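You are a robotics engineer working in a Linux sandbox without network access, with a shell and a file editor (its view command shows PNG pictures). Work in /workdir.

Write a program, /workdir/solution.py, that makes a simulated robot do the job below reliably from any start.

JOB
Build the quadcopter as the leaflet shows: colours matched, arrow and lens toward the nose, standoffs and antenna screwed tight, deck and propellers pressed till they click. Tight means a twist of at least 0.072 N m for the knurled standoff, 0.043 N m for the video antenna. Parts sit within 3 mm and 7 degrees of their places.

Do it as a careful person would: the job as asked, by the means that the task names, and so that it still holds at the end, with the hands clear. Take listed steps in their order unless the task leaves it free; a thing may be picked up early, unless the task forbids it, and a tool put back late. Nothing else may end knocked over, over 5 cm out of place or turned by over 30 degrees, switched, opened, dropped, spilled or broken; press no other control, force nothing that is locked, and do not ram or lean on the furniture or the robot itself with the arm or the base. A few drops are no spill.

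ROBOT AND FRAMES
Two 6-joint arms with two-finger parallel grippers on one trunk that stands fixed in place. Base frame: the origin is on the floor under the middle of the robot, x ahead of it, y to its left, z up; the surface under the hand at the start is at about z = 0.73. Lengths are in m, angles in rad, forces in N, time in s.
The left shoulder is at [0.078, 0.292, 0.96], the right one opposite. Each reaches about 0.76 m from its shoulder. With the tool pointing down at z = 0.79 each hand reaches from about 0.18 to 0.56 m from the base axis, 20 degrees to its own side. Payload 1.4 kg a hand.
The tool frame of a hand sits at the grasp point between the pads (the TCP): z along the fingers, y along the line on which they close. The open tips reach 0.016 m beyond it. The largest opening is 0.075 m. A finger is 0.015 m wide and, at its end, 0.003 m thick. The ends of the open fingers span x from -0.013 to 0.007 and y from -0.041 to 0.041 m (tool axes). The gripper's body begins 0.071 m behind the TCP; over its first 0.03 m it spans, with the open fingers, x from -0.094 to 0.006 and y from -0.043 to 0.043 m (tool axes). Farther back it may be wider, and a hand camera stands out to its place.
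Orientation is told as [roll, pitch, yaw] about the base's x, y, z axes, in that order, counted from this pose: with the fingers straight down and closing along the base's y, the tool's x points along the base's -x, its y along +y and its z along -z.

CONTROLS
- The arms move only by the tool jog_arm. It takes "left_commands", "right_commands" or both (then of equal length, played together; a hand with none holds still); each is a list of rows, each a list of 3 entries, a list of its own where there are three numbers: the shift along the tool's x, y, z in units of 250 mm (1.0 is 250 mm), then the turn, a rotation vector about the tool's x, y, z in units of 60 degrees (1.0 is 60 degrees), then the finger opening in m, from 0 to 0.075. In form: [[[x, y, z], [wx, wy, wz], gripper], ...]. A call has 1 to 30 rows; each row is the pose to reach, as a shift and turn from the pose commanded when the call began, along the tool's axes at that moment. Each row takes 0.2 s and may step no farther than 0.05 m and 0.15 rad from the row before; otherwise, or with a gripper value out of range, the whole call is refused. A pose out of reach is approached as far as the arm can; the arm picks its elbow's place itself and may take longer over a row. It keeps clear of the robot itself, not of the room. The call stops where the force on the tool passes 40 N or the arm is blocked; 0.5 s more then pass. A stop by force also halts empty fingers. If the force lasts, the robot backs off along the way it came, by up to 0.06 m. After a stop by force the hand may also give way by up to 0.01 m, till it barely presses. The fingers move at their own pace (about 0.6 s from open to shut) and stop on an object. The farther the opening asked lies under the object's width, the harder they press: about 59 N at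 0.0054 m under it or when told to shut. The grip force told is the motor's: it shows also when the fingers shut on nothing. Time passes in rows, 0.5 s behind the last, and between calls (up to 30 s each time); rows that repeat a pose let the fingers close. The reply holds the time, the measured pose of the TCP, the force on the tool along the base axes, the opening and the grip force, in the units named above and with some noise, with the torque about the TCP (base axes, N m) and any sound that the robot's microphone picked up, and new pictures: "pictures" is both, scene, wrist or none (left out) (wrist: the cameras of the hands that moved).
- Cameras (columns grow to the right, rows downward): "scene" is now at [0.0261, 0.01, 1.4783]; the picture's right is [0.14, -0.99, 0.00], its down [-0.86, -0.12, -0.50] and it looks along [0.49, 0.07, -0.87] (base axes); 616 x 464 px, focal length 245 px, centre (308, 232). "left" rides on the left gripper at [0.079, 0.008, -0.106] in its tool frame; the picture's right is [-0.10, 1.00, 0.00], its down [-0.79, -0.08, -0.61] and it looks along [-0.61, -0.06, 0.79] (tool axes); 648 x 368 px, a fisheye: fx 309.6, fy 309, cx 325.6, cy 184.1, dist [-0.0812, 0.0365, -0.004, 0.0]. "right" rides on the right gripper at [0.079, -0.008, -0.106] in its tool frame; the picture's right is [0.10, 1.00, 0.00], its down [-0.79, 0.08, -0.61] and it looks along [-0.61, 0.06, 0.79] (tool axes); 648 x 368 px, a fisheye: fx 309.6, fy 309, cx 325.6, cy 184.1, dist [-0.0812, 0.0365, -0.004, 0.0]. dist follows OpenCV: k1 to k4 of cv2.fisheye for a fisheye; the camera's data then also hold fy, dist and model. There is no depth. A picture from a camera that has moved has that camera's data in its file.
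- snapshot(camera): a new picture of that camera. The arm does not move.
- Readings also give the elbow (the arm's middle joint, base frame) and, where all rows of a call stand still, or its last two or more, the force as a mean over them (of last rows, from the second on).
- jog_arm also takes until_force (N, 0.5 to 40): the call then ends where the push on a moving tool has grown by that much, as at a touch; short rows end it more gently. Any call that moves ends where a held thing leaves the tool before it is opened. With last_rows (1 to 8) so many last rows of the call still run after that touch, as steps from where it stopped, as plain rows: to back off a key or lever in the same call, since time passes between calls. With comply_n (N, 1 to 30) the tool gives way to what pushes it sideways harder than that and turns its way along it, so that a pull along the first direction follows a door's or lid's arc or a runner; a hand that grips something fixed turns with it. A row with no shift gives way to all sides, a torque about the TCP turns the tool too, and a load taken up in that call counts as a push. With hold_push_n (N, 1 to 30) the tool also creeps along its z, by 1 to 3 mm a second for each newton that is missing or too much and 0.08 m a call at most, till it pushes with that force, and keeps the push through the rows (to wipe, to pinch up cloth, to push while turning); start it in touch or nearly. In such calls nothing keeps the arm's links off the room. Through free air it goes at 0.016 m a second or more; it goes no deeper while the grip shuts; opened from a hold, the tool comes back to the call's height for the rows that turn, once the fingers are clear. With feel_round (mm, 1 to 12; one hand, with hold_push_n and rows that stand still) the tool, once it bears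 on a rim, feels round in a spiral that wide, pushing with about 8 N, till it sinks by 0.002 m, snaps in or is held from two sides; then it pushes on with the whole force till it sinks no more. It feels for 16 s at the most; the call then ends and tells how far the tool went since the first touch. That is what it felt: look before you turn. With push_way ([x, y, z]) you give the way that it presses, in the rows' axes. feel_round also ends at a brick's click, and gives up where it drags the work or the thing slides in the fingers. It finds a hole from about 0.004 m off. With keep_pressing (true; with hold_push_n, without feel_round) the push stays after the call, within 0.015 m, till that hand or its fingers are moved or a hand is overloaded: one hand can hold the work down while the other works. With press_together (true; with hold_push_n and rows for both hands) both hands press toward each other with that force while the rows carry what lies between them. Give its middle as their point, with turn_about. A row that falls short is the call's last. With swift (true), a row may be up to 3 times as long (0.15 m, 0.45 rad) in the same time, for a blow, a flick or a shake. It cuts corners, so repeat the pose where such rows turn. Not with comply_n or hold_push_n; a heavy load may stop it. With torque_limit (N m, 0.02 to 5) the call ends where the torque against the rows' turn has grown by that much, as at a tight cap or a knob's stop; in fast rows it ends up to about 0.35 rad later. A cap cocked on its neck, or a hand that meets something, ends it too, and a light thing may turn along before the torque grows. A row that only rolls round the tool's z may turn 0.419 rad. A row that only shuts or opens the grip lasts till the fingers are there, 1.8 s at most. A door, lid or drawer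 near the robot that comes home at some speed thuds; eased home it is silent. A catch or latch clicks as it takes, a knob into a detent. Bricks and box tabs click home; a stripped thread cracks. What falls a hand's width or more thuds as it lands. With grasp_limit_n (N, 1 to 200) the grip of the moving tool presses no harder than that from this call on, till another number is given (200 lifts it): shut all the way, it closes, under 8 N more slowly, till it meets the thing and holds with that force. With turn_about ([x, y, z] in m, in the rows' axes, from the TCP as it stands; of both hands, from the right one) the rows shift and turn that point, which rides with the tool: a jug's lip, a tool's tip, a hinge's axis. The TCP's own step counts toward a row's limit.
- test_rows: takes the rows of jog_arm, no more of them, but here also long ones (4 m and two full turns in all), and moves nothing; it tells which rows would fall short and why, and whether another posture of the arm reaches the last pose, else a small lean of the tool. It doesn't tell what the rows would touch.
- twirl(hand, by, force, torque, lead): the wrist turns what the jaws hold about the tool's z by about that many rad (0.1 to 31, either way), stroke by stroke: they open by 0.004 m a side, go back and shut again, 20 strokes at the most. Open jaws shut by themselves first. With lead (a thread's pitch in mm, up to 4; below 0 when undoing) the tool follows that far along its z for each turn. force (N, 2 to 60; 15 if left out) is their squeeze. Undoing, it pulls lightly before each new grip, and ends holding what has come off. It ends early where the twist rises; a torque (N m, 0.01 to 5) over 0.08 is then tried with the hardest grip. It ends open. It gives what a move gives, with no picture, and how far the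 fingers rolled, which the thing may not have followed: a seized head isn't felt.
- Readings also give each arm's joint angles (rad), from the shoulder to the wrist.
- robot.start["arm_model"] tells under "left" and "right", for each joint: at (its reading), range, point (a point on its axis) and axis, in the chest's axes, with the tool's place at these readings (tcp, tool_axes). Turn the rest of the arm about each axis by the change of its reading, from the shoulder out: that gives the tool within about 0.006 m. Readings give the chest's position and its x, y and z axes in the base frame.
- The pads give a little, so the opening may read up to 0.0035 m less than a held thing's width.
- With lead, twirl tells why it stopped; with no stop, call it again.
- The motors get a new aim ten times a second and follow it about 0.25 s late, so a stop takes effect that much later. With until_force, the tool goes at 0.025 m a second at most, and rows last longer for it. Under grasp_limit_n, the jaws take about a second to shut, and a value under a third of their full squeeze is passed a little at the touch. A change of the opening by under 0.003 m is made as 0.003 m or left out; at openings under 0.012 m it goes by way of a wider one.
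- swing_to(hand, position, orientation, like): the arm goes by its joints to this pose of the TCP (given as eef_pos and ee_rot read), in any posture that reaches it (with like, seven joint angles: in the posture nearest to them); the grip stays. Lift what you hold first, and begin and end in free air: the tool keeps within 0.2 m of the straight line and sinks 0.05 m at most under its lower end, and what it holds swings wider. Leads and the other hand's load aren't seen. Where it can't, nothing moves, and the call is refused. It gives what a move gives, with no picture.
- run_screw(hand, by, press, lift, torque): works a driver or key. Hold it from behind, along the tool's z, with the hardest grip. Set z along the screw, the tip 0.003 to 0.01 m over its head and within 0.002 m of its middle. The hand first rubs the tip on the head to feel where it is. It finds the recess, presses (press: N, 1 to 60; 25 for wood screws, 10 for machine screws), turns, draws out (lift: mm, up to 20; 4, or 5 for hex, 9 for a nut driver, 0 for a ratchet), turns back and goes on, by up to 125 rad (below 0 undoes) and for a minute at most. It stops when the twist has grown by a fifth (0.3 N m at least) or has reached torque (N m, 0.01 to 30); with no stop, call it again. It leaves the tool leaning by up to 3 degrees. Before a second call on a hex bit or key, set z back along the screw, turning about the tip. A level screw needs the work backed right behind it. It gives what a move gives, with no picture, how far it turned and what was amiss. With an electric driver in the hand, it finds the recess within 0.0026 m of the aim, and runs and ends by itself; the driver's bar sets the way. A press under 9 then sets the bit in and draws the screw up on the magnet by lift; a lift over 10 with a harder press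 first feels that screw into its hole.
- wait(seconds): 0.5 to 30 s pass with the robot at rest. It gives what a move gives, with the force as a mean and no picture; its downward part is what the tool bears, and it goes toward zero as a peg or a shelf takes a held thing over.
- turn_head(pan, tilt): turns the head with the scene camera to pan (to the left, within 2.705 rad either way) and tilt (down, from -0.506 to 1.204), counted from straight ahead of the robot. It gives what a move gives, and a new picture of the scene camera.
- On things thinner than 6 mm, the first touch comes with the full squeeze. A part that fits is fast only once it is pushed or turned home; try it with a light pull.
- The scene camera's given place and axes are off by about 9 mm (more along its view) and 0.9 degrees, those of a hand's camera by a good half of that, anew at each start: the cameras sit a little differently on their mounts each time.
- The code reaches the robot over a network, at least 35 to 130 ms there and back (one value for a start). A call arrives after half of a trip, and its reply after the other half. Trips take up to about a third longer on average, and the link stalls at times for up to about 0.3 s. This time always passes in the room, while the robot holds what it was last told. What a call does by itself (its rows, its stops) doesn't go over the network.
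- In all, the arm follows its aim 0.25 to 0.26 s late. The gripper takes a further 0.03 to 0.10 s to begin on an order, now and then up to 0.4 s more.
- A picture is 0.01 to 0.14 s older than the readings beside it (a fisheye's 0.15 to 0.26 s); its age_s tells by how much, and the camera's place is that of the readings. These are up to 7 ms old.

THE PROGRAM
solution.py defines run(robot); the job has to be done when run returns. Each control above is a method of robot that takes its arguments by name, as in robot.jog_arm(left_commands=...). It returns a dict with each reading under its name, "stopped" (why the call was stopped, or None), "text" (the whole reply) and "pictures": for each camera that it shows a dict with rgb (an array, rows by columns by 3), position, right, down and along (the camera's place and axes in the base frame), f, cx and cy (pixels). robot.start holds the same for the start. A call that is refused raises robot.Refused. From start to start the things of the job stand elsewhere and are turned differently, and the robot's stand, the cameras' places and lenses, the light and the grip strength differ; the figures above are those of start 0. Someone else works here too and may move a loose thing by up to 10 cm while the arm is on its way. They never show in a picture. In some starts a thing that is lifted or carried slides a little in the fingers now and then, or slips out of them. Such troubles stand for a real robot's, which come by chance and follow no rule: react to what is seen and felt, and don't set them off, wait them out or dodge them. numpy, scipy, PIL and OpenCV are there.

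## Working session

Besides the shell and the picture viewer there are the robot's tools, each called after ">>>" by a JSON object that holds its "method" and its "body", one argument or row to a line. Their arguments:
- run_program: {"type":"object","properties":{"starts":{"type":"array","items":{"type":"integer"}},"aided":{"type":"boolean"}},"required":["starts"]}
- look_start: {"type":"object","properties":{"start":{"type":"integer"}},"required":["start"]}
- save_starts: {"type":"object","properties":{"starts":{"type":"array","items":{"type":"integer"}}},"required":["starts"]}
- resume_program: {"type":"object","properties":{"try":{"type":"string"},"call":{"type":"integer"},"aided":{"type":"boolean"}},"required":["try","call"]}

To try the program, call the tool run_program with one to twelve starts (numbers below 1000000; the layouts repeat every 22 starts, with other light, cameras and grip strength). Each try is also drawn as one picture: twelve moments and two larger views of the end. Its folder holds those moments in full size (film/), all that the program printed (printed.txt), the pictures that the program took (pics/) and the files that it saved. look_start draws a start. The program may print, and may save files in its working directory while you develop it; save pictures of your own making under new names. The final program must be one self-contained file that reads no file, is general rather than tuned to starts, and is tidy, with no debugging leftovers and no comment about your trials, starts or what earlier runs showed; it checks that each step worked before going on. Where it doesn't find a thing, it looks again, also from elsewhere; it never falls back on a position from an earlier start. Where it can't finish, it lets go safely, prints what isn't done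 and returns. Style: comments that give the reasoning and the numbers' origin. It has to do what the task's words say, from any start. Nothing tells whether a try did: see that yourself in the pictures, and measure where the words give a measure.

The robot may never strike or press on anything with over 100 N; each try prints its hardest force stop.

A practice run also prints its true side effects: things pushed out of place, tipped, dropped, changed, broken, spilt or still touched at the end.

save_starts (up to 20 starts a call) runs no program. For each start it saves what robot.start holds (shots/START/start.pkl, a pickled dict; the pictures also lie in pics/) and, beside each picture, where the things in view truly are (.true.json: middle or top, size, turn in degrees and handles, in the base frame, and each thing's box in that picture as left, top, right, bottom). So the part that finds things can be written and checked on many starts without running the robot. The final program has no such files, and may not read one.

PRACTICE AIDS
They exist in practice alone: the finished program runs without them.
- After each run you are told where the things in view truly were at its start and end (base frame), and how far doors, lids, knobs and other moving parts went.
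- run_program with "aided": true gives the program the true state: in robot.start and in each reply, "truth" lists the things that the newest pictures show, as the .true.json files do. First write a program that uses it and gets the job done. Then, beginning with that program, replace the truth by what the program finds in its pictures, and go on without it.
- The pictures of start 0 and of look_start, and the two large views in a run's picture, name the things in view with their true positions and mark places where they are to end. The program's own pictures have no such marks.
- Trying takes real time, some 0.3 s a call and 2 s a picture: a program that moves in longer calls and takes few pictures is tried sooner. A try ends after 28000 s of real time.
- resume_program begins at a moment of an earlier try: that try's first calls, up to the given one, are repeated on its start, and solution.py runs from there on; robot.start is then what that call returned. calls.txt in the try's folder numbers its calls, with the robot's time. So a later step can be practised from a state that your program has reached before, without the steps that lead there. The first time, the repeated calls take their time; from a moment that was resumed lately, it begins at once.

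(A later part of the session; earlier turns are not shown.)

```bash
cd /workdir && cat src/k_plan.py src/l_drive.py
```

```text
# ---------------------------------------------------------------------------
# Plans: which hand and grip, where to set a thing down in between, where to build.
# ---------------------------------------------------------------------------

HOVER = 0.045  # a hand looks from this far above where it is to go
RELEASE = 0.0016  # between a finger and the thing that it lets go


def leaning(poses):
    """The cost of a hand's lean, and of one finger standing lower than the other."""
    lean, roll = np.arccos(np.clip(-poses[..., 2, 2], -1, 1)), np.arcsin(np.minimum(np.abs(poses[..., 2, 1]), 1))
    cost = (np.maximum(lean - 10 * DEG, 0) / (30 * DEG)) ** 2 + (roll / (16 * DEG)) ** 2
    return np.where((lean < 64 * DEG) & (roll < 40 * DEG), cost, np.inf)


def posture(world, ground, hand, tools, gaps):
    """The cost of the arm's posture at each tool pose and above it, with the other arm parked."""
    q, other, gaps = hand.joints_for(tools), world.other(hand).arm, np.broadcast_to(gaps, len(tools))
    cost = strain(hand, q, gaps)
    i = np.flatnonzero(np.isfinite(cost))
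    balls = hand.arm.balls(q[i])
    cost[i] = np.maximum(cost[i], strain(hand, hand.joints_for(raised(tools[i], HOVER)), gaps[i]))
    cost[i[ground.bars(balls) | (between_arms(balls, other.balls(other.parked)) < 0.01)]] = np.inf
    return cost


def best_few(costs, count):
    i = np.argsort(costs)[:count]
    return i[np.isfinite(costs[i])]


def footprint():
    """Points all over the frame with its arms on, and where the fingers will hold these."""
    arms = [(r, w) for r in range(45, 141, 12) for w in (-8, 8)] + [(MOTOR, 15), (MOTOR, -15), (58, 18), (58, -18)]
    body = [(x, y) for x in (-18, 0, 18) for y in range(-88, 80, 11)] + [(x, y) for x in (-36, 36) for y in (-24, -8, 8, 24)]
    flat = np.vstack([body] + [np.array(arms) @ rot_z(a)[:2, :2].T for a in DIAGONALS])
    return np.c_[flat, np.zeros(len(flat))] * MM


FOOTPRINT = footprint()


def rooms(world, sites, things):
    """How far the quadcopter, built at each site, stays from each of the things."""
    cells = None
    for thing in things:
        ground = Ground(thing.pieces(), (0.1, -0.5), (0.7, 0.5))
        if cells is None:
            cells = ground.cells(FOOTPRINT @ sites[:, :3, :3].transpose(0, 2, 1) + sites[:, None, :3, 3])
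        yield ground.room()[cells].min(axis=1) if ground.top.any() else np.ones(len(sites))


def choose_sites(world):
    """Poses for the frame and their costs: clear of what is fixed, with few things to be put aside, with the
    screws where a hand can turn them upright (0.47 m from its shoulder) and the motors in reach and over the table.
    The things to be screwed lie on the right and the propellers on the left."""
    x, y, yaw = (v.ravel() for v in np.meshgrid(np.arange(0.29, 0.495, 0.01), np.arange(-0.3, 0.305, 0.01), np.arange(36) * 10 * DEG))
    sites = np.concatenate([world.frame.pose[None], pose(rot_z(yaw), np.c_[x, y, TABLE + 0 * x])])
    cost = np.r_[0, np.full(len(x), 1.0)]
    screws, motors = CORNERS + [(0, -79)], [(MOTOR * np.cos(a), MOTOR * np.sin(a)) for a in DIAGONALS]
    for points, far, scale in ((screws, 0.42, 0.025), (motors, 0.5, 0.05)):
        at = (sites[:, :2, :2] @ np.transpose(points) * MM).transpose(0, 2, 1) + sites[:, None, :2, 3]
        reach = distances(at, np.array([hand.arm.base[:2] for hand in world.hands]))
        awkward = (np.maximum(reach - far, 0) / scale) ** 2 + (np.maximum(0.3 - reach, 0) / 0.04) ** 2
        cost += (awkward + ((1, 0) if points is screws else (0, 1))).min(axis=2).max(axis=1)
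    cost += (np.maximum(world.table[0] - SHAPES["table"].high[0] + 0.03 - at[..., 0].min(axis=1), 0) / 0.005) ** 2
    cost += (np.maximum(SHELF[0] + 0.125 - at[..., 0].min(axis=1), 0) / 0.012) ** 2
    keep = np.r_[0, np.flatnonzero(cost < 16)]
    sites, cost, things = sites[keep], cost[keep], world.known(world.frame)
    for thing, room in zip(things, rooms(world, sites, things)):
        if thing.kind in FIXED + ("antenna",):
            cost += np.where(room < 0.006, np.inf, 3 * np.maximum(1 - room / (0.08 if thing is world.leaflet else 0.03), 0) ** 2)
        else:
            cost += np.clip((0.03 - room) / 0.018, 0, 1) ** 2 * 1.5
    chosen = [0]
    for i in best_few(cost, 3000):
        if len(chosen) < 12 and all(abs(wrap(yaw_of(sites[i]) - yaw_of(sites[k]))) > 15 * DEG for k in chosen[1:]):
            chosen.append(i)
    return sites[chosen], cost[chosen]


class Plan:
    def __init__(self, cost=np.inf, hand=None, grip=None, width=None, goal=None, number=None):
        """goal: where this grip takes the thing; number: which of the targets that is, or None for a stop on the way."""
        self.cost, self.hand, self.grip, self.width, self.goal, self.number = cost, hand, grip, width, goal, number


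class Planner:
    """Weighs all the grips on one thing."""

    def __init__(self, world, thing, shunned=()):
        """shunned: (hand, tool pose) that have failed."""
        self.world, self.thing, self.shunned = world, thing, shunned
        self.grips, self.widths, self.costs = grips(thing.kind)
        self.ground = world.ground(thing)

    @cached_property
    def starts(self):
        """Each hand's costs of the grips on the thing where it lies."""
        own = self.costs + self.alone(self.thing.pose)
        return {hand: self.reach(hand, self.thing.pose[None], own, SPARE)[0] for hand in self.world.hands}

    def alone(self, T):
        """The costs that the thing's own shape and its tilt give the grips."""
        tools, middle = T @ self.grips, apply(T, self.thing.shape.middle)[:2]
        cost = leaning(tools)
        i = np.flatnonzero(np.isfinite(cost))
        cost[i] += 0.3 * Ground([(self.thing.shape, T)], middle - 0.15, middle + 0.15).cramp(tools[i], self.widths[i] + 2 * SPARE)
        return cost

    def posture(self, hand, tools, gaps):
        cost = np.concatenate([posture(self.world, self.ground, hand, tools[k:k + 4000], gaps[k:k + 4000]) for k in range(0, len(tools) + 1, 4000)])
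        for failed, T in self.shunned:
            if failed is hand:
                near = (np.linalg.norm(tools[:, :3, 3] - T[:3, 3], axis=1) < 0.04) * (tools[:, :3, :3] * T[:3, :3]).sum(axis=(1, 2))
                cost += 2 * np.exp((near - 3) / 0.15)
        return cost

    def reach(self, hand, poses, costs, spare, within=np.inf):
        """The costs, with those of taking each grip on the thing at each of the poses. The best postures have their
        room checked first, and no more once they can't come within so much of the best."""
        i = np.flatnonzero(np.isfinite(costs))
        tools, gaps = (poses[:, None] @ self.grips[i]).reshape(-1, 4, 4), np.tile(self.widths[i], len(poses)) + 2 * spare
        rough = np.tile(costs[i], len(poses)) + self.posture(hand, tools, gaps)
        order, full = best_few(rough, 15000), np.full(len(rough), np.inf)
        for k in range(0, len(order), 500):
            j = order[k:k + 500]
            if full.min() + within < rough[j[0]]:
                break
            full[j] = rough[j] + self.ground.cramp(tools[j], gaps[j])
        result = np.full((len(poses), len(costs)), np.inf)
        result[:, i] = full.reshape(len(poses), len(i))
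        return result

    def best(self, costs, goals, numbers):
        """The cheapest plan, from each hand's costs by goal and grip."""
        hand = min(costs, key=lambda hand: costs[hand].min())
        k, g = np.unravel_index(costs[hand].argmin(), costs[hand].shape)
        return Plan(costs[hand][k, g], hand, self.grips[g], self.widths[g], goals[k], numbers[k])

    def spots(self):
        """Free places on the table, away from where the quadcopter is built."""
        ground, room = self.ground, self.thing.shape.radius
        free = ground.room()[::10, ::10]
        at = np.dstack(np.meshgrid(*[ground.low[k] + np.arange(free.shape[k]) * 0.01 for k in (0, 1)], indexing="ij"))
        free = np.minimum(free, (SHAPES["table"].high[:2] - np.abs(at - self.world.table[:2])).min(axis=2) - 0.01)
        if self.world.site is not None:
            site = apply(self.world.site, FOOTPRINT)[:, :2]
            free = np.minimum(free, distances(at, site).min(axis=2) - 0.01)
        reach = np.array([np.abs(np.linalg.norm(at - hand.arm.base[:2], axis=2) - 0.37) for hand in self.world.hands])
        cost = np.where(free > room + 0.008, np.maximum(room + 0.05 - free, 0) / 0.02 + (reach.min(axis=0) / 0.1) ** 2
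                        + (np.maximum(SHELF[0] + 0.19 - at[..., 0], 0) / 0.05) ** 2 + reach.max(axis=0) / 0.15 + np.linalg.norm(at - self.thing.middle[:2], axis=2), np.inf)
        spots = []
        while len(spots) < 7 and np.isfinite(cost.min()):
            spots.append(at.reshape(-1, 2)[cost.argmin()])
            cost[np.linalg.norm(at - spots[-1], axis=2) < 0.07] = np.inf
        return spots

    def by_way_of(self, R, ends):
        """The best plan to set the thing down so turned. ends: each hand's costs of the grips at the targets."""
        rest = resting(self.thing.shape, R)
        stops = np.array([pose(rot_z(k * np.pi / 6), (*spot, TABLE)) @ rest for spot in self.spots() for k in range(12)])
        if not len(stops):
            return Plan()
        own = self.alone(stops[0])

        def there(costs, spare):
            few = {hand: np.where(np.isin(np.arange(len(own)), best_few(costs[hand] + own, 800)[::8]), costs[hand] + own, np.inf) for hand in costs}
            return {hand: self.reach(hand, stops, few[hand], spare) for hand in costs}

        # Where no grip leads on to a target, a stop that is more upright and nearer is still a step ahead.
        onward = np.full(len(stops), 25 + 10 * np.arccos(np.clip(R[2, 2], -1, 1))) if ends else np.zeros(len(stops))
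        for costs in there(ends, SPARE).values():
            onward = np.minimum(onward, costs.min(axis=1))
        return self.best({hand: costs + onward[:, None] + 3 for hand, costs in there(self.starts, RELEASE).items()}, stops, [None] * len(stops))

    def rests(self):
        """The ways in which the thing can lie, each as near to its present turn as its symmetry allows."""
        return [max(R @ spins(self.thing.kind), key=lambda R: R[2] @ self.thing.pose[2, :3]) for R in rests(self.thing.kind)]

    def aside(self):
        """A plan to put the thing out of the way as it lies."""
        return self.by_way_of(max(self.rests(), key=lambda R: R[2] @ self.thing.pose[2, :3]), {})

    def from_hand(self, hand):
        """A plan to set down what the hand already holds, in any way that it can lie."""
        self.grips, self.widths, self.costs = inv(self.thing.local)[None], np.array([hand.width]), np.zeros(1)
        self.starts = {hand: self.costs}
        return min((self.by_way_of(R, {}) for R in self.rests()), key=lambda plan: plan.cost)

    def onto(self, targets, extra=0):
        """A plan to take the thing to one of the targets, or a step toward it."""
        own = self.alone(targets[0])
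        if self.thing.kind in SCREWED:
            own[:-24] = np.inf
        extra, numbers = np.reshape(extra, (-1, 1)), range(len(targets))
        plan = self.best({hand: self.reach(hand, targets, start + own, RELEASE, 0) + extra for hand, start in self.starts.items()}, targets, numbers)
        if plan.cost > 12:
            ends = {hand: (self.reach(hand, targets, self.costs + own, RELEASE, 1) + extra).min(axis=0) for hand in self.starts}
            for k, R in enumerate(self.rests()):
                if k == 1:  # from here on, a grip that sets the thing upright somewhere is good enough
                    righting = self.costs + self.alone(raised(resting(self.thing.shape, rests(self.thing.kind)[0]), TABLE)) + 8
                    ends = {hand: np.minimum(costs, righting) for hand, costs in ends.items()}
                if R[2, 2] > min(self.thing.pose[2, 2], 0.9) - 0.3 and plan.cost > 12 + 12 * (k > 0):
                    plan = min(plan, self.by_way_of(R, ends), key=lambda plan: plan.cost)
        return plan


# ---------------------------------------------------------------------------
# Moving and looking.
# ---------------------------------------------------------------------------

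# The survey's views for either hand: the camera's x and its y to the hand's own side (m), the hand's
# turn to that side and its lean forward (degrees). They keep the hands within 0.39 m of the middle,
# as a wall may stand at the table's edge.
SURVEY = [(0.28, 0.14, 0, 3), (0.15, 0.14, 0, 0), (0.15, 0.32, 0, 0), (0.28, 0.32, 0, 3), (0.44, 0.33, -80, 0),
          (0.38, 0.24, 0, 12), (0.44, 0.17, 80, 0), (0.29, 0.18, 70, 0)]
SURVEY_HEIGHT = 1.06


def straight(A, B, pace):
    """Poses from just after A to B."""
    step = step_between(A, B)
    n = int(max(norm(step[:3]) / pace, norm(step[3:]) / (4 * pace))) + 1
    return np.array([moved(A, step * (k + 1) / n) for k in range(n)])


class Trouble(Exception):
    """A step didn't go as planned; the caller looks again and tries anew."""


class Driver:
    def __init__(self, robot):
        self.robot = robot
        self.world = World([Arm(name, robot.start) for name in ("left", "right")])
        self.hands = self.world.hands
        self.restless = False

    def note(self, reply):
        for hand in self.hands:
            hand.arm.read(reply)
        self.present()
        return reply

    def present(self):
        """Sets the belief's hands where they are now, after work on older pictures."""
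        for hand in self.hands:
            hand.stand(hand.arm.q, hand.arm.gap)

    def play(self, aims, hold=0, **options):
        """Sends each hand through its aims. The reply tells whether that was cut short."""
        aims = {hand.arm: hand.arm.fill(some) for hand, some in aims.items()}
        n = max(map(len, aims.values())) + hold
        for k in range(0, n, 30):
            part = {arm: (rows + rows[-1:] * n)[k:min(k + 30, n)] for arm, rows in aims.items()}
            commands = {arm.name + "_commands": arm.rows(rows, arm.opening) for arm, rows in part.items()}
            reply = self.note(self.robot.jog_arm(**commands, **options))
            refused = "out of reach" in reply["text"] or "robot's body" in (reply["stopped"] or "")
            reply["short"] = bool(reply["stopped"]) or refused
            for arm, rows in part.items():
                arm.aim = arm.q.copy() if reply["short"] else rows[-1]
                arm.astray |= reply["short"]
                arm.wary += 0.003 * refused
            if reply["short"]:
                break
        return reply

    def move(self, paths, hold=1, free=True, **options):
        """Takes each hand along its path of joint angles; free: through free air."""
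        trails = {hand: np.array([hand.arm.q, *path]) for hand, path in paths.items()}
        reply = self.play({hand: hand.arm.aims_along(path) for hand, path in paths.items()}, hold, **options)
        if reply["short"] and free:
            raise Trouble(reply["stopped"] or "a pose was out of reach")
        self.restless = max(norm(trail[-1] - trail[-5:][0]) for trail in trails.values()) > 0.15
        for hand, trail in trails.items():
            if free and (hand.arm.astray or not self.restless):
                self.settle()
                hand.arm.learn(trail[-1] - trail[-3:][0])
        return reply

    def settle(self):
        """The arms creep on for up to a second after a long move."""
        for _ in range(4):
            if self.restless:
                before = [hand.arm.q for hand in self.hands]
                self.note(self.robot.wait(seconds=0.5))
                self.restless = max(np.abs(hand.arm.q - q).max() for hand, q in zip(self.hands, before)) > 0.003

    def glide(self, hand, T, pace=0.015, **options):
        """Straight to T, at so many metres a row."""
        path = hand.joints_for(straight(hand.pose, T, pace))
        if np.isinf(strain(hand, path[-1:], hand.gap, -0.1)[0]):
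            raise Trouble("a pose is out of reach")
        return self.move({hand: path}, **options)

    def close_in(self, hand, T):
        """Straight to T through free air. Where the arm ends well off, its aim is corrected and it goes on."""
        for pace in (0.015, 0.004):
            self.glide(hand, T, pace)
            if norm(hand.pose[:3, 3] - T[:3, 3]) < 0.0022:
                return
            hand.arm.astray = True

    def descend(self, hand, T, within=0.0015):
        """The last few mm down to T, where something may be in the way. Friction may hold the arm short of it; it is then
        aimed lower by as much, which is about 0.6 N for each mm. Tells how far above T it ends."""
        lower = 0.0
        for _ in range(3):
            self.glide(hand, raised(T, -lower), 0.004, free=False)
            short = hand.pose[2, 3] - T[2, 3]
            lower += min(short, 0.004)
            if short < within:
                break
        return short

    def rise(self, hand, by):
        """Straight up as far as the joints allow. A stop on the way, as when a finger brushes past, doesn't end it;
        the hand then also moves away from the robot's body."""
        goal = raised(hand.pose, by)
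        for _ in range(3):
            path = hand.joints_for(straight(hand.pose, goal, 0.012))
            low, high = joint_bounds(path)
            if not self.move({hand: np.clip(path, low - 0.06, high + 0.06)}, 0, False)["short"]:
                return
            goal = shifted(goal, (0.01 * (hand.arm.clearance(hand.q, hand.gap) < 0.01), 0, 0))

    def route(self, hand, goal):
        """Joint angles up, across and down to the goal: as low and direct as the things in the way allow."""
        held, other = hand.held, self.world.other(hand)
        ground, others = self.world.ground(held), other.arm.balls(other.q)
        gap = max(hand.gap, hand.arm.opening)
        points = SKIN[:, :3] + np.outer(SKIN[:, 3], (0, gap / 2, 0))
        if held:
            points = np.vstack([points, apply(held.local, held.shape.points[held.shape.rank < 200 / len(held.shape.rank)])])
        haven, low, routes = hand.arm.base + (0.31, 0.1 * hand.arm.side, 0), min(hand.pose[2, 3], goal[2, 3]), []
        for rise in (0, 0.03, 0.06, 0.1, 0.15):
            for pull in (0, 0.07, 0.18):
                legs = []
                for T in (hand.pose, goal):
                    up = raised(T, max(low + rise - T[2, 3], 0))
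                    inward = (haven - up[:3, 3]) * (1, 1, 0)
                    pulled = shifted(up, unit(inward) * min(pull, norm(inward)))
                    legs.append(hand.joints_for(np.concatenate([T[None], straight(T, up, 0.03), straight(up, pulled, 0.04)])))
                a, b = legs[0][-1], legs[1][-1]
                across = hand.pose_at(np.linspace(a, b, int(max(np.abs(b - a).max() / 0.13, norm(b[:3] - a[:3]) / 0.11)) + 2))
                across = hand.joints_for(raised(across, np.maximum(low + rise - across[:, 2, 3], 0)))
                path = np.vstack([legs[0][1:], across, legs[1][::-1]])
                poses, balls = hand.pose_at(path), hand.arm.balls(path)
                skin = points @ poses[:, :3, :3].transpose(0, 2, 1) + poses[:, None, :3, 3] - 0.012 * UP
                trouble = (np.minimum(CRAMPED[ground.passes(skin, np.ones(len(points)))], 30) + 30 * ground.bars(balls)
                           + np.minimum(strain(hand, path, gap, -0.02) / 2, 60) + 60 * (between_arms(balls, others) < 0))
                routes.append((trouble.sum() + 0.1 * len(path) + 10 * rise, path))
        return min(routes, key=lambda route: route[0])[1]

    def travel(self, hand, goal):
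        self.move({hand: self.route(hand, goal)})

    def park(self, hand):
        if norm(hand.q - hand.arm.parked) > 0.1:
            self.travel(hand, hand.pose_at(hand.arm.parked))

    def set_fingers(self, hand, opening):
        hand.arm.opening = min(opening, WIDEST)
        return self.play({hand: [hand.arm.aim]})

    def shoot(self, hand):
        self.settle()
        picture = Picture(hand, self.robot.snapshot(camera=hand.name)["pictures"][hand.name])
        picture.beside = self.world.other(hand).pieces()
        return picture

    def look(self, hand):
        self.present()
        picture = self.shoot(hand).develop()
        self.world.observe_fingers(picture)
        return picture

    def survey(self, shift=0.0):
        """Pictures of the whole table from both hands; shift: so much farther ahead and lower than usual."""
        pictures = []
        for x, y, turn, lean in SURVEY:
            paths = {}
            for hand in self.hands:
                side = -hand.arm.side
                R = rot_z(side * turn * DEG) @ rot_y(-lean * DEG) @ DOWN
                paths[hand] = [hand.arm.inverse(pose(R, (x + shift, side * y, SURVEY_HEIGHT - abs(shift)) - R @ hand.camera.local[:3, 3]))]
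            self.move(paths)
            pictures += [self.shoot(hand) for hand in self.hands]
        return pictures
```

```bash
cd /workdir && cat src/m_handle.py src/n_build.py
```

```text
# ---------------------------------------------------------------------------
# Picking things up and setting them down.
# ---------------------------------------------------------------------------

NUDGED = spread(4, 0, 0, 3)  # how far a touch may push a thing on the table
SLID = np.diag(np.array([2.5 * MM, 0.2 * MM, 2.5 * MM, 0.5 * DEG, 5 * DEG, 0.5 * DEG]) ** 2)  # in the fingers


class Handler(Driver):
    def __init__(self, robot):
        super().__init__(robot)
        self.shunned = []  # grips that have failed: the thing, the hand and the tool's pose

    def planner(self, thing):
        return Planner(self.world, thing, [(hand, T) for other, hand, T in self.shunned if other is thing])

    def sight(self, thing, picture):
        """Makes sure that the thing lies about where it is believed to."""
        if not self.world.follow(thing, picture, NUDGED):
            thing.found = False
            raise Trouble("the " + thing.kind + " isn't where it was")
        if thing.kind == "standoff":
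            self.world.tell_ends(thing, [picture])

    def grips_it(self, hand):
        return hand.width - 0.006 < hand.gap < hand.width + 0.003

    def check_hold(self, hand, picture):
        """Makes sure that the thing is still in the fingers, and finds out whether it has slid or swung."""
        thing, R = hand.held, twice(hand.pose[:3, :3])
        if not self.grips_it(hand):
            raise Trouble("the " + thing.kind + " has slipped out")
        if not self.world.follow(thing, picture, R @ SLID @ R.T):
            pad = hand.pose @ pose(None, PAD_MIDDLE)
            poses = [pad @ pose(rot_y(a * DEG)) @ inv(pad) @ thing.pose for a in (-20, 20, -40, 40, -65, 65)]
            if not self.world.choose(thing, poses, 4 * R @ SLID @ R.T, [picture]):
                raise Trouble("the " + thing.kind + " isn't in the fingers as it was")

    def approach(self, thing, weigh):
        """Hovers over the thing as weigh(planner) plans to grip it, and returns that plan."""
        for _ in range(4):
            plan, planned = weigh(self.planner(thing)), thing.pose
            if not np.isfinite(plan.cost):
                raise Trouble("no grip fits the " + thing.kind)
            hand = plan.hand
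            self.park(self.world.other(hand))
            hand.arm.opening = min(plan.width + 2 * SPARE, WIDEST)
            self.travel(hand, raised(thing.pose @ plan.grip, HOVER))
            self.sight(thing, self.look(hand))
            change = step_between(planned @ plan.grip, thing.pose @ plan.grip)
            if norm(change[:3]) < 0.005 and norm(change[3:]) < 8 * DEG:
                return plan
        raise Trouble("the " + thing.kind + " looks different each time")

    def pick(self, thing, weigh):
        plan = self.approach(thing, weigh)
        hand, T = plan.hand, thing.pose @ plan.grip
        # What is too flat to be held above the table is held with the fingertips on it.
        flat = apply(T, SKIN[:, :3])[:, 2].min() < TABLE + 0.0013
        self.shunned.append((thing, hand, T))
        self.close_in(hand, raised(T, 0.008))
        if self.descend(hand, raised(T, -0.0015 * flat), 0.0015 + 0.001 * flat) > 0.003 + 0.0015 * flat:
            raise Trouble("a finger met something at the " + thing.kind)
        hand.width = plan.width
        self.set_fingers(hand, 0)
        if not self.grips_it(hand):
            self.set_fingers(hand, plan.width + 2 * SPARE)
            raise Trouble("the fingers missed the " + thing.kind)
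        self.shunned.pop()
        # The pads have centred the thing and squared it.
        thing.attach(hand)
        contact = apply(plan.grip, PAD_MIDDLE)
        R = swing(thing.local[:3, :3] @ plan.grip[:3, 1], np.array([0, 1.0, 0])) @ thing.local[:3, :3]
        thing.local = pose(R, apply(thing.local, contact) * (1, 0, 1) - R @ contact)
        thing.loosen(spread(0.8, 0.3, 1, 1.5))
        hand.held = thing
        self.rise(hand, HOVER)
        if not self.grips_it(hand):
            raise Trouble("the " + thing.kind + " has slipped out")
        return plan

    def let_go(self, hand, onto=None):
        """Opens the fingers a little and lifts them off."""
        thing, hand.held = hand.held, None
        thing.attach(onto)
        self.set_fingers(hand, hand.width + 2 * RELEASE + 0.002)
        self.rise(hand, HOVER)

    def set_down(self, hand, goal):
        thing = hand.held
        self.travel(hand, raised(goal, HOVER) @ inv(thing.local))
        self.check_hold(hand, self.look(hand))
        self.close_in(hand, raised(goal, 0.007) @ inv(thing.local))
        self.descend(hand, raised(goal, -0.002) @ inv(thing.local), 0.003)
        self.let_go(hand)
        thing.loosen(spread(1, 1.5, 2, 2))
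        self.world.lay(thing)
        self.sight(thing, self.look(hand))

    def put_aside(self, thing):
        plan = self.pick(thing, Planner.aside)
        self.set_down(plan.hand, plan.goal)

    def uncover(self, thing):
        for other in self.world.overlapping(thing):
            if other.kind not in FIXED and not other.built and other is not self.world.frame and self.world.bottom(other) > self.world.bottom(thing):
                self.put_aside(other)

    def fetch(self, thing, targets):
        """Takes the thing in a grip that suits one of the targets, setting it down on the way as needed."""
        self.uncover(thing)
        for _ in range(5):
            plan = self.pick(thing, lambda planner: planner.onto(targets()))
            if plan.number is not None:
                return plan
            self.set_down(plan.hand, plan.goal)
        raise Trouble("no grip takes the " + thing.kind + " to its place")

    def recover(self):
        """After trouble: ends with both hands empty and above all things."""
        for hand in self.hands:
            thing = hand.held
            if thing and not self.grips_it(hand):
                hand.held, thing.found = None, False
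                thing.attach(None)
            if hand.pose[2, 3] < TABLE + 0.1:
                self.rise(hand, HOVER)
            if hand.held:
                self.lay_down(hand)

    def lay_down(self, hand):
        """Sets down what the hand holds at a free spot, however it hangs."""
        thing = hand.held
        try:
            plan = self.planner(thing).from_hand(hand)
            if np.isfinite(plan.cost):
                self.set_down(hand, plan.goal)
        except Trouble:
            if hand.held:
                self.glide(hand, raised(hand.pose, TABLE - apply(thing.pose, thing.shape.corners)[:, 2].min()), 0.005, free=False, until_force=4)
        if hand.held:
            self.let_go(hand)
            thing.found = False

    def look_around(self, at):
        """Pictures of a place on the table, taken from 0.18 m over it in three different postures."""
        at, world = np.r_[at[:2], TABLE], self.world
        yaws = np.repeat(np.arange(24) * 15 * DEG, 5)
        turns = rot_z(yaws) @ rot_y(np.tile([0, 15, -15, -30, -45], 24) * DEG) @ DOWN
        tools, ground = pose(turns, at - 0.18 * turns[:, :, 2]), world.ground()
        cramp = ground.cramp(tools, 0.04) + leaning(tools)
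        costs = {hand: cramp + posture(world, ground, hand, tools, 0.04) for hand in self.hands}
        hand, pictures = min(costs, key=lambda hand: np.sort(costs[hand])[20]), []
        self.park(world.other(hand))
        hand.arm.opening, cost = 0.04, costs[hand]
        while len(pictures) < 3 and np.isfinite(cost.min()):
            self.travel(hand, tools[cost.argmin()])
            pictures.append(self.look(hand))
            cost = cost + 8 * np.maximum(1 - np.abs(wrap(yaws - yaws[cost.argmin()])) / (80 * DEG), 0)
        return pictures

    def look_everywhere(self, shift=0.0):
        for hand in self.hands:
            self.park(hand)
            hand.arm.opening = WIDEST
        pictures = [picture.develop() for picture in self.survey(shift)]
        self.world.review(pictures, Chart(pictures))
        self.present()

    def look_at(self, at):
        pictures = self.look_around(at)
        self.world.review(pictures, Chart(pictures, at[:2] - 0.22, at[:2] + 0.22))
        self.present()

    def find(self, thing):
        """Looks for a missing thing: where it last was, under things that don't lie flat, and all over the table."""
        world = self.world
        if not thing.found and thing.quality:
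            self.look_at(thing.middle)
        for other in world.known(world.frame):
            if not thing.found and not thing.quality and world.propped(other):
                at = other.middle
                self.put_aside(other)
                self.look_at(at)
        for shift in (0.03, -0.03):
            if not thing.found:
                self.look_everywhere(shift)
        if not thing.found:
            raise Trouble("the " + thing.kind + " is nowhere to be seen")


# ---------------------------------------------------------------------------
# Building, in the leaflet's order.
# ---------------------------------------------------------------------------

STEPS = (["red arm"] * 2 + ["blue arm"] * 2 + ["clamp plate"] + ["standoff"] * 4
         + ["power board", "flight controller", "receiver", "nose camera", "antenna", "deck", "battery"]
         + ["red propeller"] * 2 + ["blue propeller"] * 2)
PRESSED = ("deck", "red propeller", "blue propeller")
# How far these stand above their places till they are pressed or screwed home (mm).
PROUD = {"deck": 1.2, "red propeller": 1.2, "blue propeller": 1.2, "standoff": 4, "antenna": 2.5}
# Where a hole may truly be, around where it is seen. The arm lands 0.7 mm off its aim, by chance.
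SPOTS = np.stack(np.meshgrid(*[np.arange(-4, 4.1, 0.25) * MM] * 2), axis=-1).reshape(-1, 2)
LANDING = np.exp(-(distances(SPOTS, SPOTS) / 0.0013) ** 2)


class Builder(Handler):
    def set_up(self):
        self.world.take_stock(self.survey())
        self.present()

    def make_room(self):
        world = self.world
        loose = [thing for thing in world.known(world.frame) if thing.kind not in FIXED and not thing.built]
        for thing, room in zip(loose, list(rooms(world, world.site[None], loose))):
            if room[0] < 0.011:
                self.uncover(thing)
                self.put_aside(thing)

    def place_frame(self):
        world = self.world
        self.find(world.frame)
        sites, costs = choose_sites(world)
        plan = self.planner(world.frame).onto(sites[1:], costs[1:])
        world.site = sites[0] if costs[0] <= costs.min() + 1 else sites[1 + (np.argmin(costs[1:]) if plan.number is None else plan.number)]
        self.make_room()
        if norm(step_between(world.frame.pose, world.site)) > 0.01:
            self.set_down(self.fetch(world.frame, lambda: world.site[None]).hand, world.site)
        world.site = world.frame.pose

    def seats(self, kind):
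        """The free places for that kind: what bears each, and the pose on that."""
        bearer, places, _ = SEATS[kind]
        taken = [thing.middle for thing in self.world.all(kind) if thing.built]
        return [(body, place @ pose(R)) for body in self.world.all(bearer) for place in places for R in spins(kind)
                if all(norm(apply(body.pose @ place, SHAPES[kind].middle) - at) > 0.02 for at in taken)]

    def inspect(self, hand, bearer):
        """Looks at the thing in the hand and at what is to bear it. From over the deck or a motor, little of the frame is seen."""
        picture = self.look(hand)
        if hand.held:
            self.check_hold(hand, picture)
        self.sight(self.world.frame if bearer.kind == "clamp plate" else bearer, picture)
        if bearer.kind == "clamp plate":
            self.world.observe(bearer, picture, spread(0.3, 0, 0, 1.5))
        return picture

    def thread(self, hand, bearer, place):
        """Gets the held thing onto its pins or into its socket: lowers it lightly, and if it doesn't sink home,
        lifts it and tries where the hole is likeliest to be after all the tries so far."""
        thing, lead = hand.held, SEATS[hand.held.kind][2] * MM

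        def over(height, aside=(0, 0)):
            return shifted(bearer.pose @ place, (*aside, height)) @ inv(thing.local)

        self.travel(hand, over(lead + 0.022))
        self.inspect(hand, bearer)
        off = np.linalg.norm(SPOTS, axis=1)
        odds, drift = np.exp(-(off / 0.001) ** 2) + 0.05 * np.exp(-(off / 0.0028) ** 2), np.zeros(2)
        for hop in range(12):
            aim = SPOTS[np.argmax(LANDING @ odds)]
            if hop:
                self.glide(hand, raised(hand.pose, lead + 0.008 - self.offset(thing, bearer, place)[2]), 0.008, free=False)
            if hop % 3 == 2:
                self.inspect(hand, bearer)
            self.close_in(hand, over(lead + 0.005, aim - drift))
            self.glide(hand, over(lead - 0.005, aim - drift), 0.003, free=False)
            landed = self.offset(thing, bearer, place)
            self.landed(hop, aim, landed, lead)
            if landed[2] < lead - 0.0013 and self.lower(hand, bearer, place):
                return
            drift += 0.4 * (landed[:2] - aim)
            odds = odds * (1 - 0.85 * np.exp(-(distances(SPOTS, landed[None, :2])[:, 0] / 0.0009) ** 2))
        raise Trouble("the " + thing.kind + " doesn't go on")

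    def landed(self, *a):
        pass

    def offset(self, thing, bearer, place):
        return thing.pose[:3, 3] - (bearer.pose @ place)[:3, 3]

    def lower(self, hand, bearer, place):
        """Lowers the held thing for as long as it follows, the more boldly the farther it is in. Tells whether it got home."""
        thing = hand.held
        lead, rest = SEATS[thing.kind][2] * MM, PROUD.get(thing.kind, 0) * MM
        home = min(rest + 0.003, lead - 0.002)
        for _ in range(4):
            x, y, before = self.offset(thing, bearer, place)
            aim = shifted(bearer.pose @ place, (x / 2, y / 2, max(2.5 * before - 1.5 * lead - 0.005, rest - 0.004)))
            self.glide(hand, aim @ inv(thing.local), 0.004, free=False)
            height = self.offset(thing, bearer, place)[2]
            if height < rest + 0.002 or height > before - 0.0015:
                break
        if home < height < lead - 0.004:
            self.lean_on(hand, 9)
            self.ease(hand)
        return self.offset(thing, bearer, place)[2] < home

    def bend(self, hand, q, force):
        """How far past its place each joint is aimed for a push straight down: by its share of the push over its
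        stiffness. So the soft wrist doesn't tip the thing or push it sideways."""
        at = apply(hand.pose_at(q), PAD_MIDDLE) if hand.held is None else apply(hand.pose_at(q) @ hand.held.local, hand.held.shape.middle)
        return hand.arm.jacobian(q, at)[:3].T @ (-force * UP) / STIFFNESS

    def lean_on(self, hand, force, q=None):
        q = hand.q if q is None else q
        bend = self.bend(hand, q, force)
        return self.play({hand: np.linspace(hand.arm.aim, q + bend + hand.arm.trail(q) * np.tanh(bend / 0.01), 5)[1:]}, 1)

    def ease(self, hand):
        """Takes the push off, so that the hand stays where it is when the fingers open."""
        self.play({hand: np.linspace(hand.arm.aim, hand.q, 3)[1:]}, 1)

    def press(self, hand):
        """Deck and propellers click at 12 to 18 N."""
        q = hand.q
        for force in (11, 19, 27, 33):
            reply = self.lean_on(hand, force, q)
            clicked = "heard: snap" in reply["text"] or "heard: click" in reply["text"]
            if clicked or reply["short"] or norm(hand.pose[:3, 3] - hand.pose_at(q)[:3, 3]) > 0.009:
                break
        self.play({hand: np.linspace(hand.arm.aim, q, 4)[1:]}, 1)
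        if not clicked:
            raise Trouble("the " + hand.held.kind + " doesn't click")

    def swing_range(self, hand, thing):
        """The headings of the tool at which the longest clockwise stroke on that screw begins and ends; half a turn at most."""
        yaws, ground, gap = np.arange(72) * -5 * DEG, self.world.ground(thing), hand.width + 2 * SPARE
        tools = np.array([self.on_screw(thing, yaw) for yaw in yaws])
        cost = np.minimum(posture(self.world, ground, hand, tools, gap) + np.minimum(ground.cramp(tools, gap), 8), 1e6)
        _, first, count = min((cost[np.arange(i, i + n + 1) % 72].sum() - 10 * n, i, n) for i in range(72) for n in range(4, 37))
        return yaws[first], yaws[first] - count * 5 * DEG

    def on_screw(self, thing, yaw):
        return pose(rot_z(yaw) @ DOWN, apply(thing.pose, (0, 0, SCREWED[thing.kind] * MM)) + 0.016 * UP)

    def heading(self, hand):
        return yaw_of(hand.pose @ pose(DOWN))

    def circle(self, hand, centre, by, pace):
        """Joint angles that turn the hand about an upright axis."""
        about, turns = pose(None, centre), np.linspace(0, by, int(abs(by) / pace) + 2)[1:]
        return hand.joints_for(about @ pose(rot_z(turns)) @ inv(about) @ hand.pose)

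    def twist(self, hand, by, force, **options):
        path = self.circle(hand, hand.held.middle, by, 0.13)
        return self.play({hand: [aim + self.bend(hand, q, force) for aim, q in zip(hand.arm.aims_along(path), path)]}, **options)

    def install(self, kind):
        world = self.world
        self.find(world.frame)
        thing = min((thing for thing in world.all(kind) if not thing.built), key=lambda thing: (not thing.found, norm(thing.middle - world.frame.middle)))
        self.find(thing)
        seats = self.seats(kind)
        plan = self.fetch(thing, lambda: np.array([body.pose @ place for body, place in seats]))
        self.finish(plan.hand, thing, *seats[plan.number])

    def finish(self, hand, thing, bearer, place):
        self.thread(hand, bearer, place)
        if thing.kind in PRESSED:
            self.press(hand)
            thing.built = True
        self.let_go(hand, bearer)
        self.approve(hand, thing, bearer, place)

    def approve(self, hand, thing, bearer, place):
        """Looks whether the thing sits in its place. If not, it counts as loose, to be picked up again.
        One picture tells heights only to about 2 mm, but the hand has felt these."""
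        if thing.built:
            thing.put(bearer, bearer.pose @ place, spread(0.3, 0.2, 0.3, 1.5))
            return
        thing.loosen(spread(1, 1, 1.5, 1.5))
        picture = self.inspect(hand, bearer)
        self.sight(thing, picture)
        middle = pose(None, thing.shape.middle)
        miss = step_between(thing.pose @ middle, bearer.pose @ place @ middle)
        if norm(miss[:3] * (1, 1, 0.65)) > 0.0035 or norm(miss[3:]) > 6.5 * DEG:
            raise Trouble("the " + thing.kind + " doesn't sit right")
        thing.put(bearer, bearer.pose @ place, spread(0.3, 0.2, 0.3, 1.5))
        self.world.observe(thing, picture)
        thing.built = True
```

```bash
cd /workdir && cat devtail.py ex_screw.py mk lg sc; cat mock.py; cat t6.py
```

```text
import pickle, time, traceback
KEEP=('stud','local','errors','found','quality','built','white','q','gap','width')
def state(W):
    B=W.belief.bodies;ix=lambda b:None if b is None else B.index(b)
    return (W.belief.P.astype(np.float32),[{**{k:v for k,v in vars(b).items() if k in KEEP},'_p':ix(getattr(b,'parent',None)),'_h':ix(getattr(b,'held',None))} for b in B],W.table,W.site,
            [{k:v for k,v in vars(h.arm).items()} for h in W.hands])
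def set_state(W,st):
    B=W.belief.bodies;W.belief.P=st[0].astype(float);W.table,W.site=st[2:4]
    for b,v in zip(B,st[1]):
        v=dict(v);p=v.pop('_p');h=v.pop('_h',None);vars(b).update(v)
        if hasattr(b,'parent'): b.parent=None if p is None else B[p]
        if hasattr(b,'held'): b.held=None if h is None else B[h]
    for h,a in zip(W.hands,st[4] if len(st)>4 else []): vars(h.arm).update(a)
    for h in W.hands: h.correct(0)
class Recorder:
    def __init__(s, robot, n=0):
        s.robot=robot; s.start=robot.start; s.Refused=robot.Refused; s.n=n; s.clock=0
        s.f=open('calls.pkl','wb'); s.put('start',{},robot.start)
    def put(s,name,kw,r):
        if isinstance(r,dict):
            s.clock=r.get('clock',s.clock)
            r=dict(r); r['pictures']={c:{**p,'rgb':cv2.imencode('.png',p['rgb'])[1]} for c,p in r.get('pictures',{}).items()}
        pickle.dump((name,kw,r,time.time(),time.process_time(),s.n),s.f); s.f.flush()
    def __getattr__(s,name):
        def call(**kw):
            s.n+=1
            try: r=getattr(s.robot,name)(**kw)
            except s.Refused as e: s.put(name,kw,str(e)); raise
            s.put(name,kw,r); return r
        return call
def fmt(v,k=1,d=1): return '['+' '.join('%.*f'%(d,x) for x in np.ravel(v)/k)+']'
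def fstep(d): return fmt(d[:3],MM)+fmt(d[3:],DEG)
class Dev(Builder):
    def __init__(s,robot,resume=None):
        s.lf=open('log.txt','w');s.sf=open('states.pkl','wb')
        super().__init__(Recorder(robot,resume[0] if resume else 0))
        if resume: set_state(s.world,resume[2]);s.note(robot.start)
        fit=s.world.fit
        def logged(body,picture,*a):
            T=inv(picture.hand.pose)@body.pose;f=fit(body,picture,*a);picture.recall()
            if s.loud: s.say('    fit',getattr(body,'kind','fingers'),'q%.2f n%d'%(f.quality,f.count),'SHIFT'*bool(f.shifted),fstep(step_between(T,inv(picture.hand.pose)@body.pose)))
            return f
        s.world.fit=logged;s.loud=bool(resume)
    def say(s,*a): print(s.robot.n,'%.0f'%s.robot.clock,*a,file=s.lf,flush=True)
    def keep(s,label): pickle.dump((s.robot.n,label,state(s.world)),s.sf);s.sf.flush()
    def note(s,reply):
        if reply.get('stopped'): s.say('  STOP',reply['stopped'][:150])
        for line in reply['text'].split('\n') if 'text' in reply else []:
            if 'sound' in line or 'heard' in line or 'click' in line: s.say('  SOUND',line[:150])
        return super().note(reply)
    def look(s,hand):
        s.present();s.keep('look '+hand.name);s.say('  look',hand.name,'gap %.1f'%(hand.gap/MM),'F',fmt(hand.arm.force));return super().look(hand)
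    def set_up(s):
        super().set_up();s.loud=True;s.say('found',', '.join('%s %.2f'%(t.kind,t.quality) for t in s.world.things if t.quality<.62))
    def pick(s,thing,weigh):
        s.keep('pick '+thing.kind)
        def w(p):
            plan=weigh(p)
            if plan.hand: s.say(' plan',thing.kind,fmt(thing.middle,MM,0),plan.hand.name,'lean %.0f cost %.1f'%(np.degrees(np.arccos(-(thing.pose@plan.grip)[2,2])),plan.cost),'to',plan.number,fmt(plan.goal[:3,3],MM,0),'pad',fmt(apply(plan.grip,PAD_MIDDLE),MM))
            return plan
        plan=super().pick(thing,w);s.say(' picked, gap %.1f of %.1f'%(plan.hand.gap/MM,plan.width/MM));s.keep('picked '+thing.kind);return plan
    def inspect(s,hand,bearer):
        p=super().inspect(hand,bearer)
        if hand.held:
            k=hand.held.kind;c=[(b.pose@pl) for b,pl in s.seats(k)]
            if c:
                T=min(c,key=lambda T:norm(step_between(T,hand.held.pose)*[1,1,0,.05,.05,.05]));s.say('   off seat',fstep(step_between(T,hand.held.pose)))
        return p
    def landed(s,hop,aim,landed,lead): s.say('   hop',hop,'aim',fmt(aim,MM),'landed',fmt(landed-lead*UP,MM))
    def lower(s,hand,bearer,place):
        ok=super().lower(hand,bearer,place);s.say('   lowered',ok,fmt(s.offset(hand.held,bearer,place),MM),'F',fmt(hand.arm.force));return ok
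    def descend(s,hand,T,*a):
        n=s.robot.n;z=super().descend(hand,T,*a);s.say('   descended',s.robot.n-n,fmt(hand.pose[:3,3]-T[:3,3],MM),'F',fmt(hand.arm.force));return z
    def approve(s,hand,thing,bearer,place):
        sight=s.sight
        def logged(t,p):
            sight(t,p)
            if t is thing: m=pose(None,t.shape.middle);s.say('   sits',fstep(step_between(bearer.pose@place@m,t.pose@m)))
        s.sight=logged
        try: super().approve(hand,thing,bearer,place)
        finally: del s.sight
    def look_at(s,at): s.say(' look_at',fmt(at,MM,0));s.loud=False;super().look_at(at);s.loud=True;s.missing()
    def look_everywhere(s,*a): s.say(' look_everywhere');s.keep('everywhere');s.loud=False;super().look_everywhere(*a);s.loud=True;s.missing()
    def missing(s): s.say(' missing',[t.kind for t in s.world.things if not t.found]);s.keep('reviewed')
    def step(s,label,f,*a,tries=3):
        for k in range(tries):
            s.keep('step '+label);s.say('STEP',label)
            try:
                if k: s.recover()
                f(*a);return True
            except Trouble as e: s.say('TROUBLE',e)
            except Exception: s.say('CRASH',traceback.format_exc())
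        print('failed',label)
        try: s.recover()
        except Exception: s.say('CRASH',traceback.format_exc())
def resume_state(run,n):
    f=open('/workdir/runs/%s/states.pkl'%run,'rb');out=None
    while True:
        try: c=pickle.load(f)
        except EOFError: return out
        if c[0]==n: out=c
def extra(r): return ' / '.join(l for l in r['text'].split('\n') if not l.startswith(('left_','right_','chest','head','clock','truth')))[:300]
class Ex(Dev):
    def shoot(s,hand):
        s.settle();r=s.robot.snapshot(camera=hand.name);s.truth=r.get('truth') or []
        p=Picture(hand,r['pictures'][hand.name]);p.beside=s.world.other(hand).pieces();return p
    def tell(s,thing):
        T=s.truth if isinstance(s.truth,list) else s.truth.get('things',[])
        s.say('   TRUTH',len(T),[(t['name'][-8:],t['centre'],t.get('yaw'),t.get('tilt')) for t in T if 'frame' in t['name'] or thing.kind in t['name'] and norm(np.array(t['centre'])-thing.middle)<.03])
    def sub(s,hand,by,F,**o):
        y=s.heading(hand);p=hand.held.middle;r=s.twist(hand,by,F,**o)
        s.say('   twist %.2f got %.2f'%(by,wrap(s.heading(hand)-y)),'F',fmt(hand.arm.force),'M',fmt(hand.arm.torque,1,2),'moved',fmt(hand.held.middle-p,MM),'lag',fmt(hand.arm.aim-hand.q,MM,0),'gap %.1f'%(hand.gap/MM),extra(r));return r
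    def regrip(s,hand,thing,bearer,place,first,limit):
        s.ease(hand);z=s.offset(thing,bearer,place)[2]
        d=s.offset(thing,bearer,place)*(1,1,0);bearer.loosen(spread(1.5,0,0,1.5))
        hand.held=None;thing.put(bearer,raised(bearer.pose@place,0.002),spread(.2,1,.3,0))
        s.set_fingers(hand,hand.width+2*SPARE+.002)
        s.inspect(hand,bearer);s.tell(thing);s.say('   z %.1f'%(z/MM),'hand off',fmt(hand.pose[:3,3]-s.on_screw(thing,0)[:3,3],MM),'frame',fmt(bearer.pose[:3,3],MM),'%.1f'%(yaw_of(bearer.pose)/DEG))
        by=(first-s.heading(hand)+1)%(2*np.pi)-1
        s.move({hand:hand.joints_for(np.array([s.on_screw(thing,y) for y in s.heading(hand)+np.linspace(0,by,int(abs(by)/.13)+2)[1:]]))})
        s.inspect(hand,bearer);s.say('   back, hand off',fmt(hand.pose[:3,3]-s.on_screw(thing,0)[:3,3],MM),'frame',fmt(bearer.pose[:3,3],MM),'%.1f'%(yaw_of(bearer.pose)/DEG))
        if norm(hand.pose[:3,3]-s.on_screw(thing,0)[:3,3])>.0015: s.glide(hand,s.on_screw(thing,first),.004)
        hand.arm.opening=0;s.play({hand:[hand.arm.aim]},grasp_limit_n=limit)
        thing.attach(hand);hand.held=thing;c=apply(thing.local,(0,0,SCREWED[thing.kind]*MM));thing.local=shifted(thing.local,(0,-c[1],0))
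        s.say('   gripped gap %.1f squeeze %.1f off'%(hand.gap/MM,hand.arm.squeeze),fmt(c-(0,0,.016),MM))
    def finish(s,hand,thing,bearer,place):
        k=thing.kind;n=sum(t.built for t in s.world.things if t.kind in SCREWED)
        if k not in SCREWED: return super().finish(hand,thing,bearer,place)
        s.thread(hand,bearer,place);s.keep('threaded');s.inspect(hand,bearer);s.tell(thing)
        first,last=s.swing_range(hand,thing);s.say('  range %.0f %.0f now %.0f'%(first/DEG,last/DEG,s.heading(hand)/DEG))
        limit=(25,12)[(n+s.v)%2];stops=0
        for stroke in range(9):
            s.regrip(hand,thing,bearer,place,first,limit)
            for part in range(3):
                r=s.sub(hand,(last-first)/3,4,torque_limit=.1)
                if r['stopped']: break
            stops+=bool(r['stopped'])
            if stops>1 or s.robot.clock>680: break
        for limit,F,tl in ((12,4,.3),(25,8,.3),(200,14,.6))[:3 if n or s.v==0 else 2]:
            s.regrip(hand,thing,bearer,place,first,limit);s.say('  HARDER',limit,F,tl)
            for part in range(4):
                r=s.sub(hand,-.12,F,torque_limit=tl)
                if r['stopped']: break
        s.ease(hand);s.play({hand:[hand.arm.aim]},grasp_limit_n=200);thing.built=True;s.let_go(hand,bearer);bearer.loosen(spread(2,0,0,4));s.approve(hand,thing,bearer,place);s.inspect(hand,bearer);s.tell(thing)
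def run(robot):
    D=Ex(robot);D.robot.turn_head(pan=2.6,tilt=-.4);D.set_up();W=D.world
    D.v=v=VAR.get(round(robot.start['left_eef_pos'][0]*1e4),0);D.say('variant',v)
    D.step('frame',D.place_frame)
    for k in {0:['antenna','standoff'],1:STEPS[:6],3:['standoff','antenna']}[v]:
        if D.robot.clock<520: D.step(k,D.install,k,tries=3)
VAR= {3182: 0, 3745: 1, 3098: 2, 3058: 3, 3276: 4, 2691: 5, 3005: 6, 3516: 7}
#!/bin/bash
cd /workdir; cat src/*.py devtail.py ${1:-ex.py} > solution.py; python3 -m py_compile solution.py
#!/bin/bash
# lg run from to
awk -v a=$2 -v b=$3 '$1>=a && $1<=b' runs/${1/_/_start}/log.txt | grep -v "fit fingers" | cut -d' ' -f1,3- | sed 's/  */ /g' | cut -c1-${4:-170}
#!/bin/bash
grep -E "TRUTH|twist|HARDER|STEP|TROUBLE|STOP|SOUND|CRASH|hop|lowered|gripped" runs/${1/_/_start}/log.txt | awk -v a=$2 -v b=$3 '$1>=a && $1<=b' | cut -d' ' -f1,3- | sed -E 's/  */ /g; s/(left|right) joints allow[^]]*\]//; s/ lag \[[^]]*\]//; s/TRUTH 16 //; s/er frame/fr/; s/ off \[.*//' | tr -d "',()" | cut -c1-${4:-150}
# kinematic mock: perfect knowledge, no pictures; checks planning on surveyed layouts
exec(open('boot.py').read())
class Fake:
    class Refused(Exception): pass
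    def __init__(s):
        s.start=pickle.load(open('shots/0/start.pkl','rb'));s.arms={n:Arm(n,s.start) for n in('left','right')};s.t=0;s.calls=0;s.pics=0
        for a in s.arms.values(): a.gap=.075
    def reply(s):
        r={'stopped':None,'text':'','pictures':{},'clock':s.t}
        for n,a in s.arms.items():
            r.update({n+'_joint angles':np.insert(a.q,2,0),n+'_eef_pos':a.forward(a.q)[:3,3],n+'_finger_gap':a.gap,n+'_finger_force':0,n+'_ft_force':[0,0,0],n+'_wrist_torque':[0,0,0]})
        return r
    def wait(s,seconds): s.t+=seconds;s.calls+=1;return s.reply()
    def jog_arm(s,**kw):
        s.calls+=1
        for n,a in s.arms.items():
            rows=kw.get(n+'_commands')
            if not rows: continue
            T0=a.forward(a.aim);last=T0
            for p,w,g in rows:
                T=T0@pose(rot_of(np.array(w)*60*DEG),np.array(p)*.25);d=step_between(last,T);assert norm(d[:3])<.05 and norm(d[3:])<.15;last=T
                a.aim=a.inverse(T);tr=a.trail(a.q);a.q=np.clip(a.q,a.aim-tr,a.aim+tr)
                assert (a.q>JOINT_LOW).all() and (a.q<JOINT_HIGH).all(),a.q
                s.check(n,a)
            a.gap=g if g>0 else s.width-.001;s.t+=.2*len(rows)+.5
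        return s.reply()
    def check(s,n,a):
        h=s.B.hands[n=='right'];T=h.pose_at(a.q);key=(h.held,tuple(np.round(t.pose[:2,3],3).tobytes() for t in s.B.world.known(h.held)))
        if getattr(s,'key',None)!=key: s.key=key;s.ground=s.B.world.ground(h.held)
        P=apply(T,SKIN[:,:3]+np.outer(SKIN[:,3],(0,max(a.gap,h.arm.opening,.005)/2+.001,0)));c=s.ground.cells(P);d=(s.ground.top[c]*1e-4+TABLE-P[:,2])
        if d.max()>.004: s.hits.append((round(d.max()*1000),P[d.argmax()].round(2).tolist()))
class Mock(Builder):
    def look(s,hand): s.robot.pics+=1;s.present()
    def sight(s,*a): return True
    def find(s,*a): pass
    def approve(s,hand,thing,bearer,place): thing.put(bearer,bearer.pose@place,STILL);thing.built=True
    def check_hold(s,*a): pass
    def press(s,*a): pass
    def pick(s,thing,weigh):
        def w(p):
            plan=weigh(p);s.robot.width=plan.width
            if plan.hand: s.log.append('%s%.0f/%.0f%s'%(plan.hand.name[0],np.degrees(np.arccos(-(thing.pose@plan.grip)[2,2])),plan.cost,'' if plan.number is not None else '>'))
            return plan
        return super().pick(thing,w)
if __name__=='__main__':
  World.observe=lambda *a:None
  for st in map(int,sys.argv[1:]):
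    R=Fake();B=R.B=Mock(R);set_state(B.world,pickle.load(open(f'v/w{st}.pkl','rb')));B.present();W=B.world;t0=time.time();out=[]
    for k,T,lean in truth(st):
        t=next((t for t in W.all(k) if not t.found),None)
        if t and len(W.all(k))==1: t.put(None,T,STILL);t.found=True
    for step in ['frame']+STEPS:
        B.log=[];R.hits=[]
        try:
            if step=='frame': B.place_frame();B.log.append('site %s %.0f'%(W.site[:2,3],yaw_of(W.site)/DEG))
            elif any(t.found and not t.built for t in W.all(step)): B.install(step)
        except Trouble as e:
            B.log.append('TROUBLE '+str(e))
            for h in B.hands:
                if h.held: B.let_go(h)
        out.append(step.split()[-1][:5]+':'+' '.join(B.log)+(' HIT%s'%(max(R.hits),) if R.hits else ''))
    print(st,'cpu',round(time.time()-t0),'robot',round(R.t),R.calls,R.pics,' | '.join(out),flush=True)
exec(open('boot.py').read())
for s in map(int,sys.argv[1:]):
    W,_=reload(s,False);out=[]
    for t in W.known():
        if t.kind in FIXED: continue
        P=Planner(W,t);c=min(v.min() for v in P.starts.values())
        if c>11:
            P=Planner(W,t);P.ground=W.ground(*[o for o in W.known() if o.kind not in FIXED]);c2=min(v.min() for v in P.starts.values())
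            r=min(norm(t.middle[:2]-h.arm.base[:2]) for h in W.hands)
            out.append('%s (%.2f %.2f r%.3f wall %.0f) %.0f/%.0f'%(t.kind.split()[-1],*t.middle[:2],r,(t.middle[1]-W.table[1]+.51)*1000,c,c2))
    print(s,' | '.join(out),flush=True)
```

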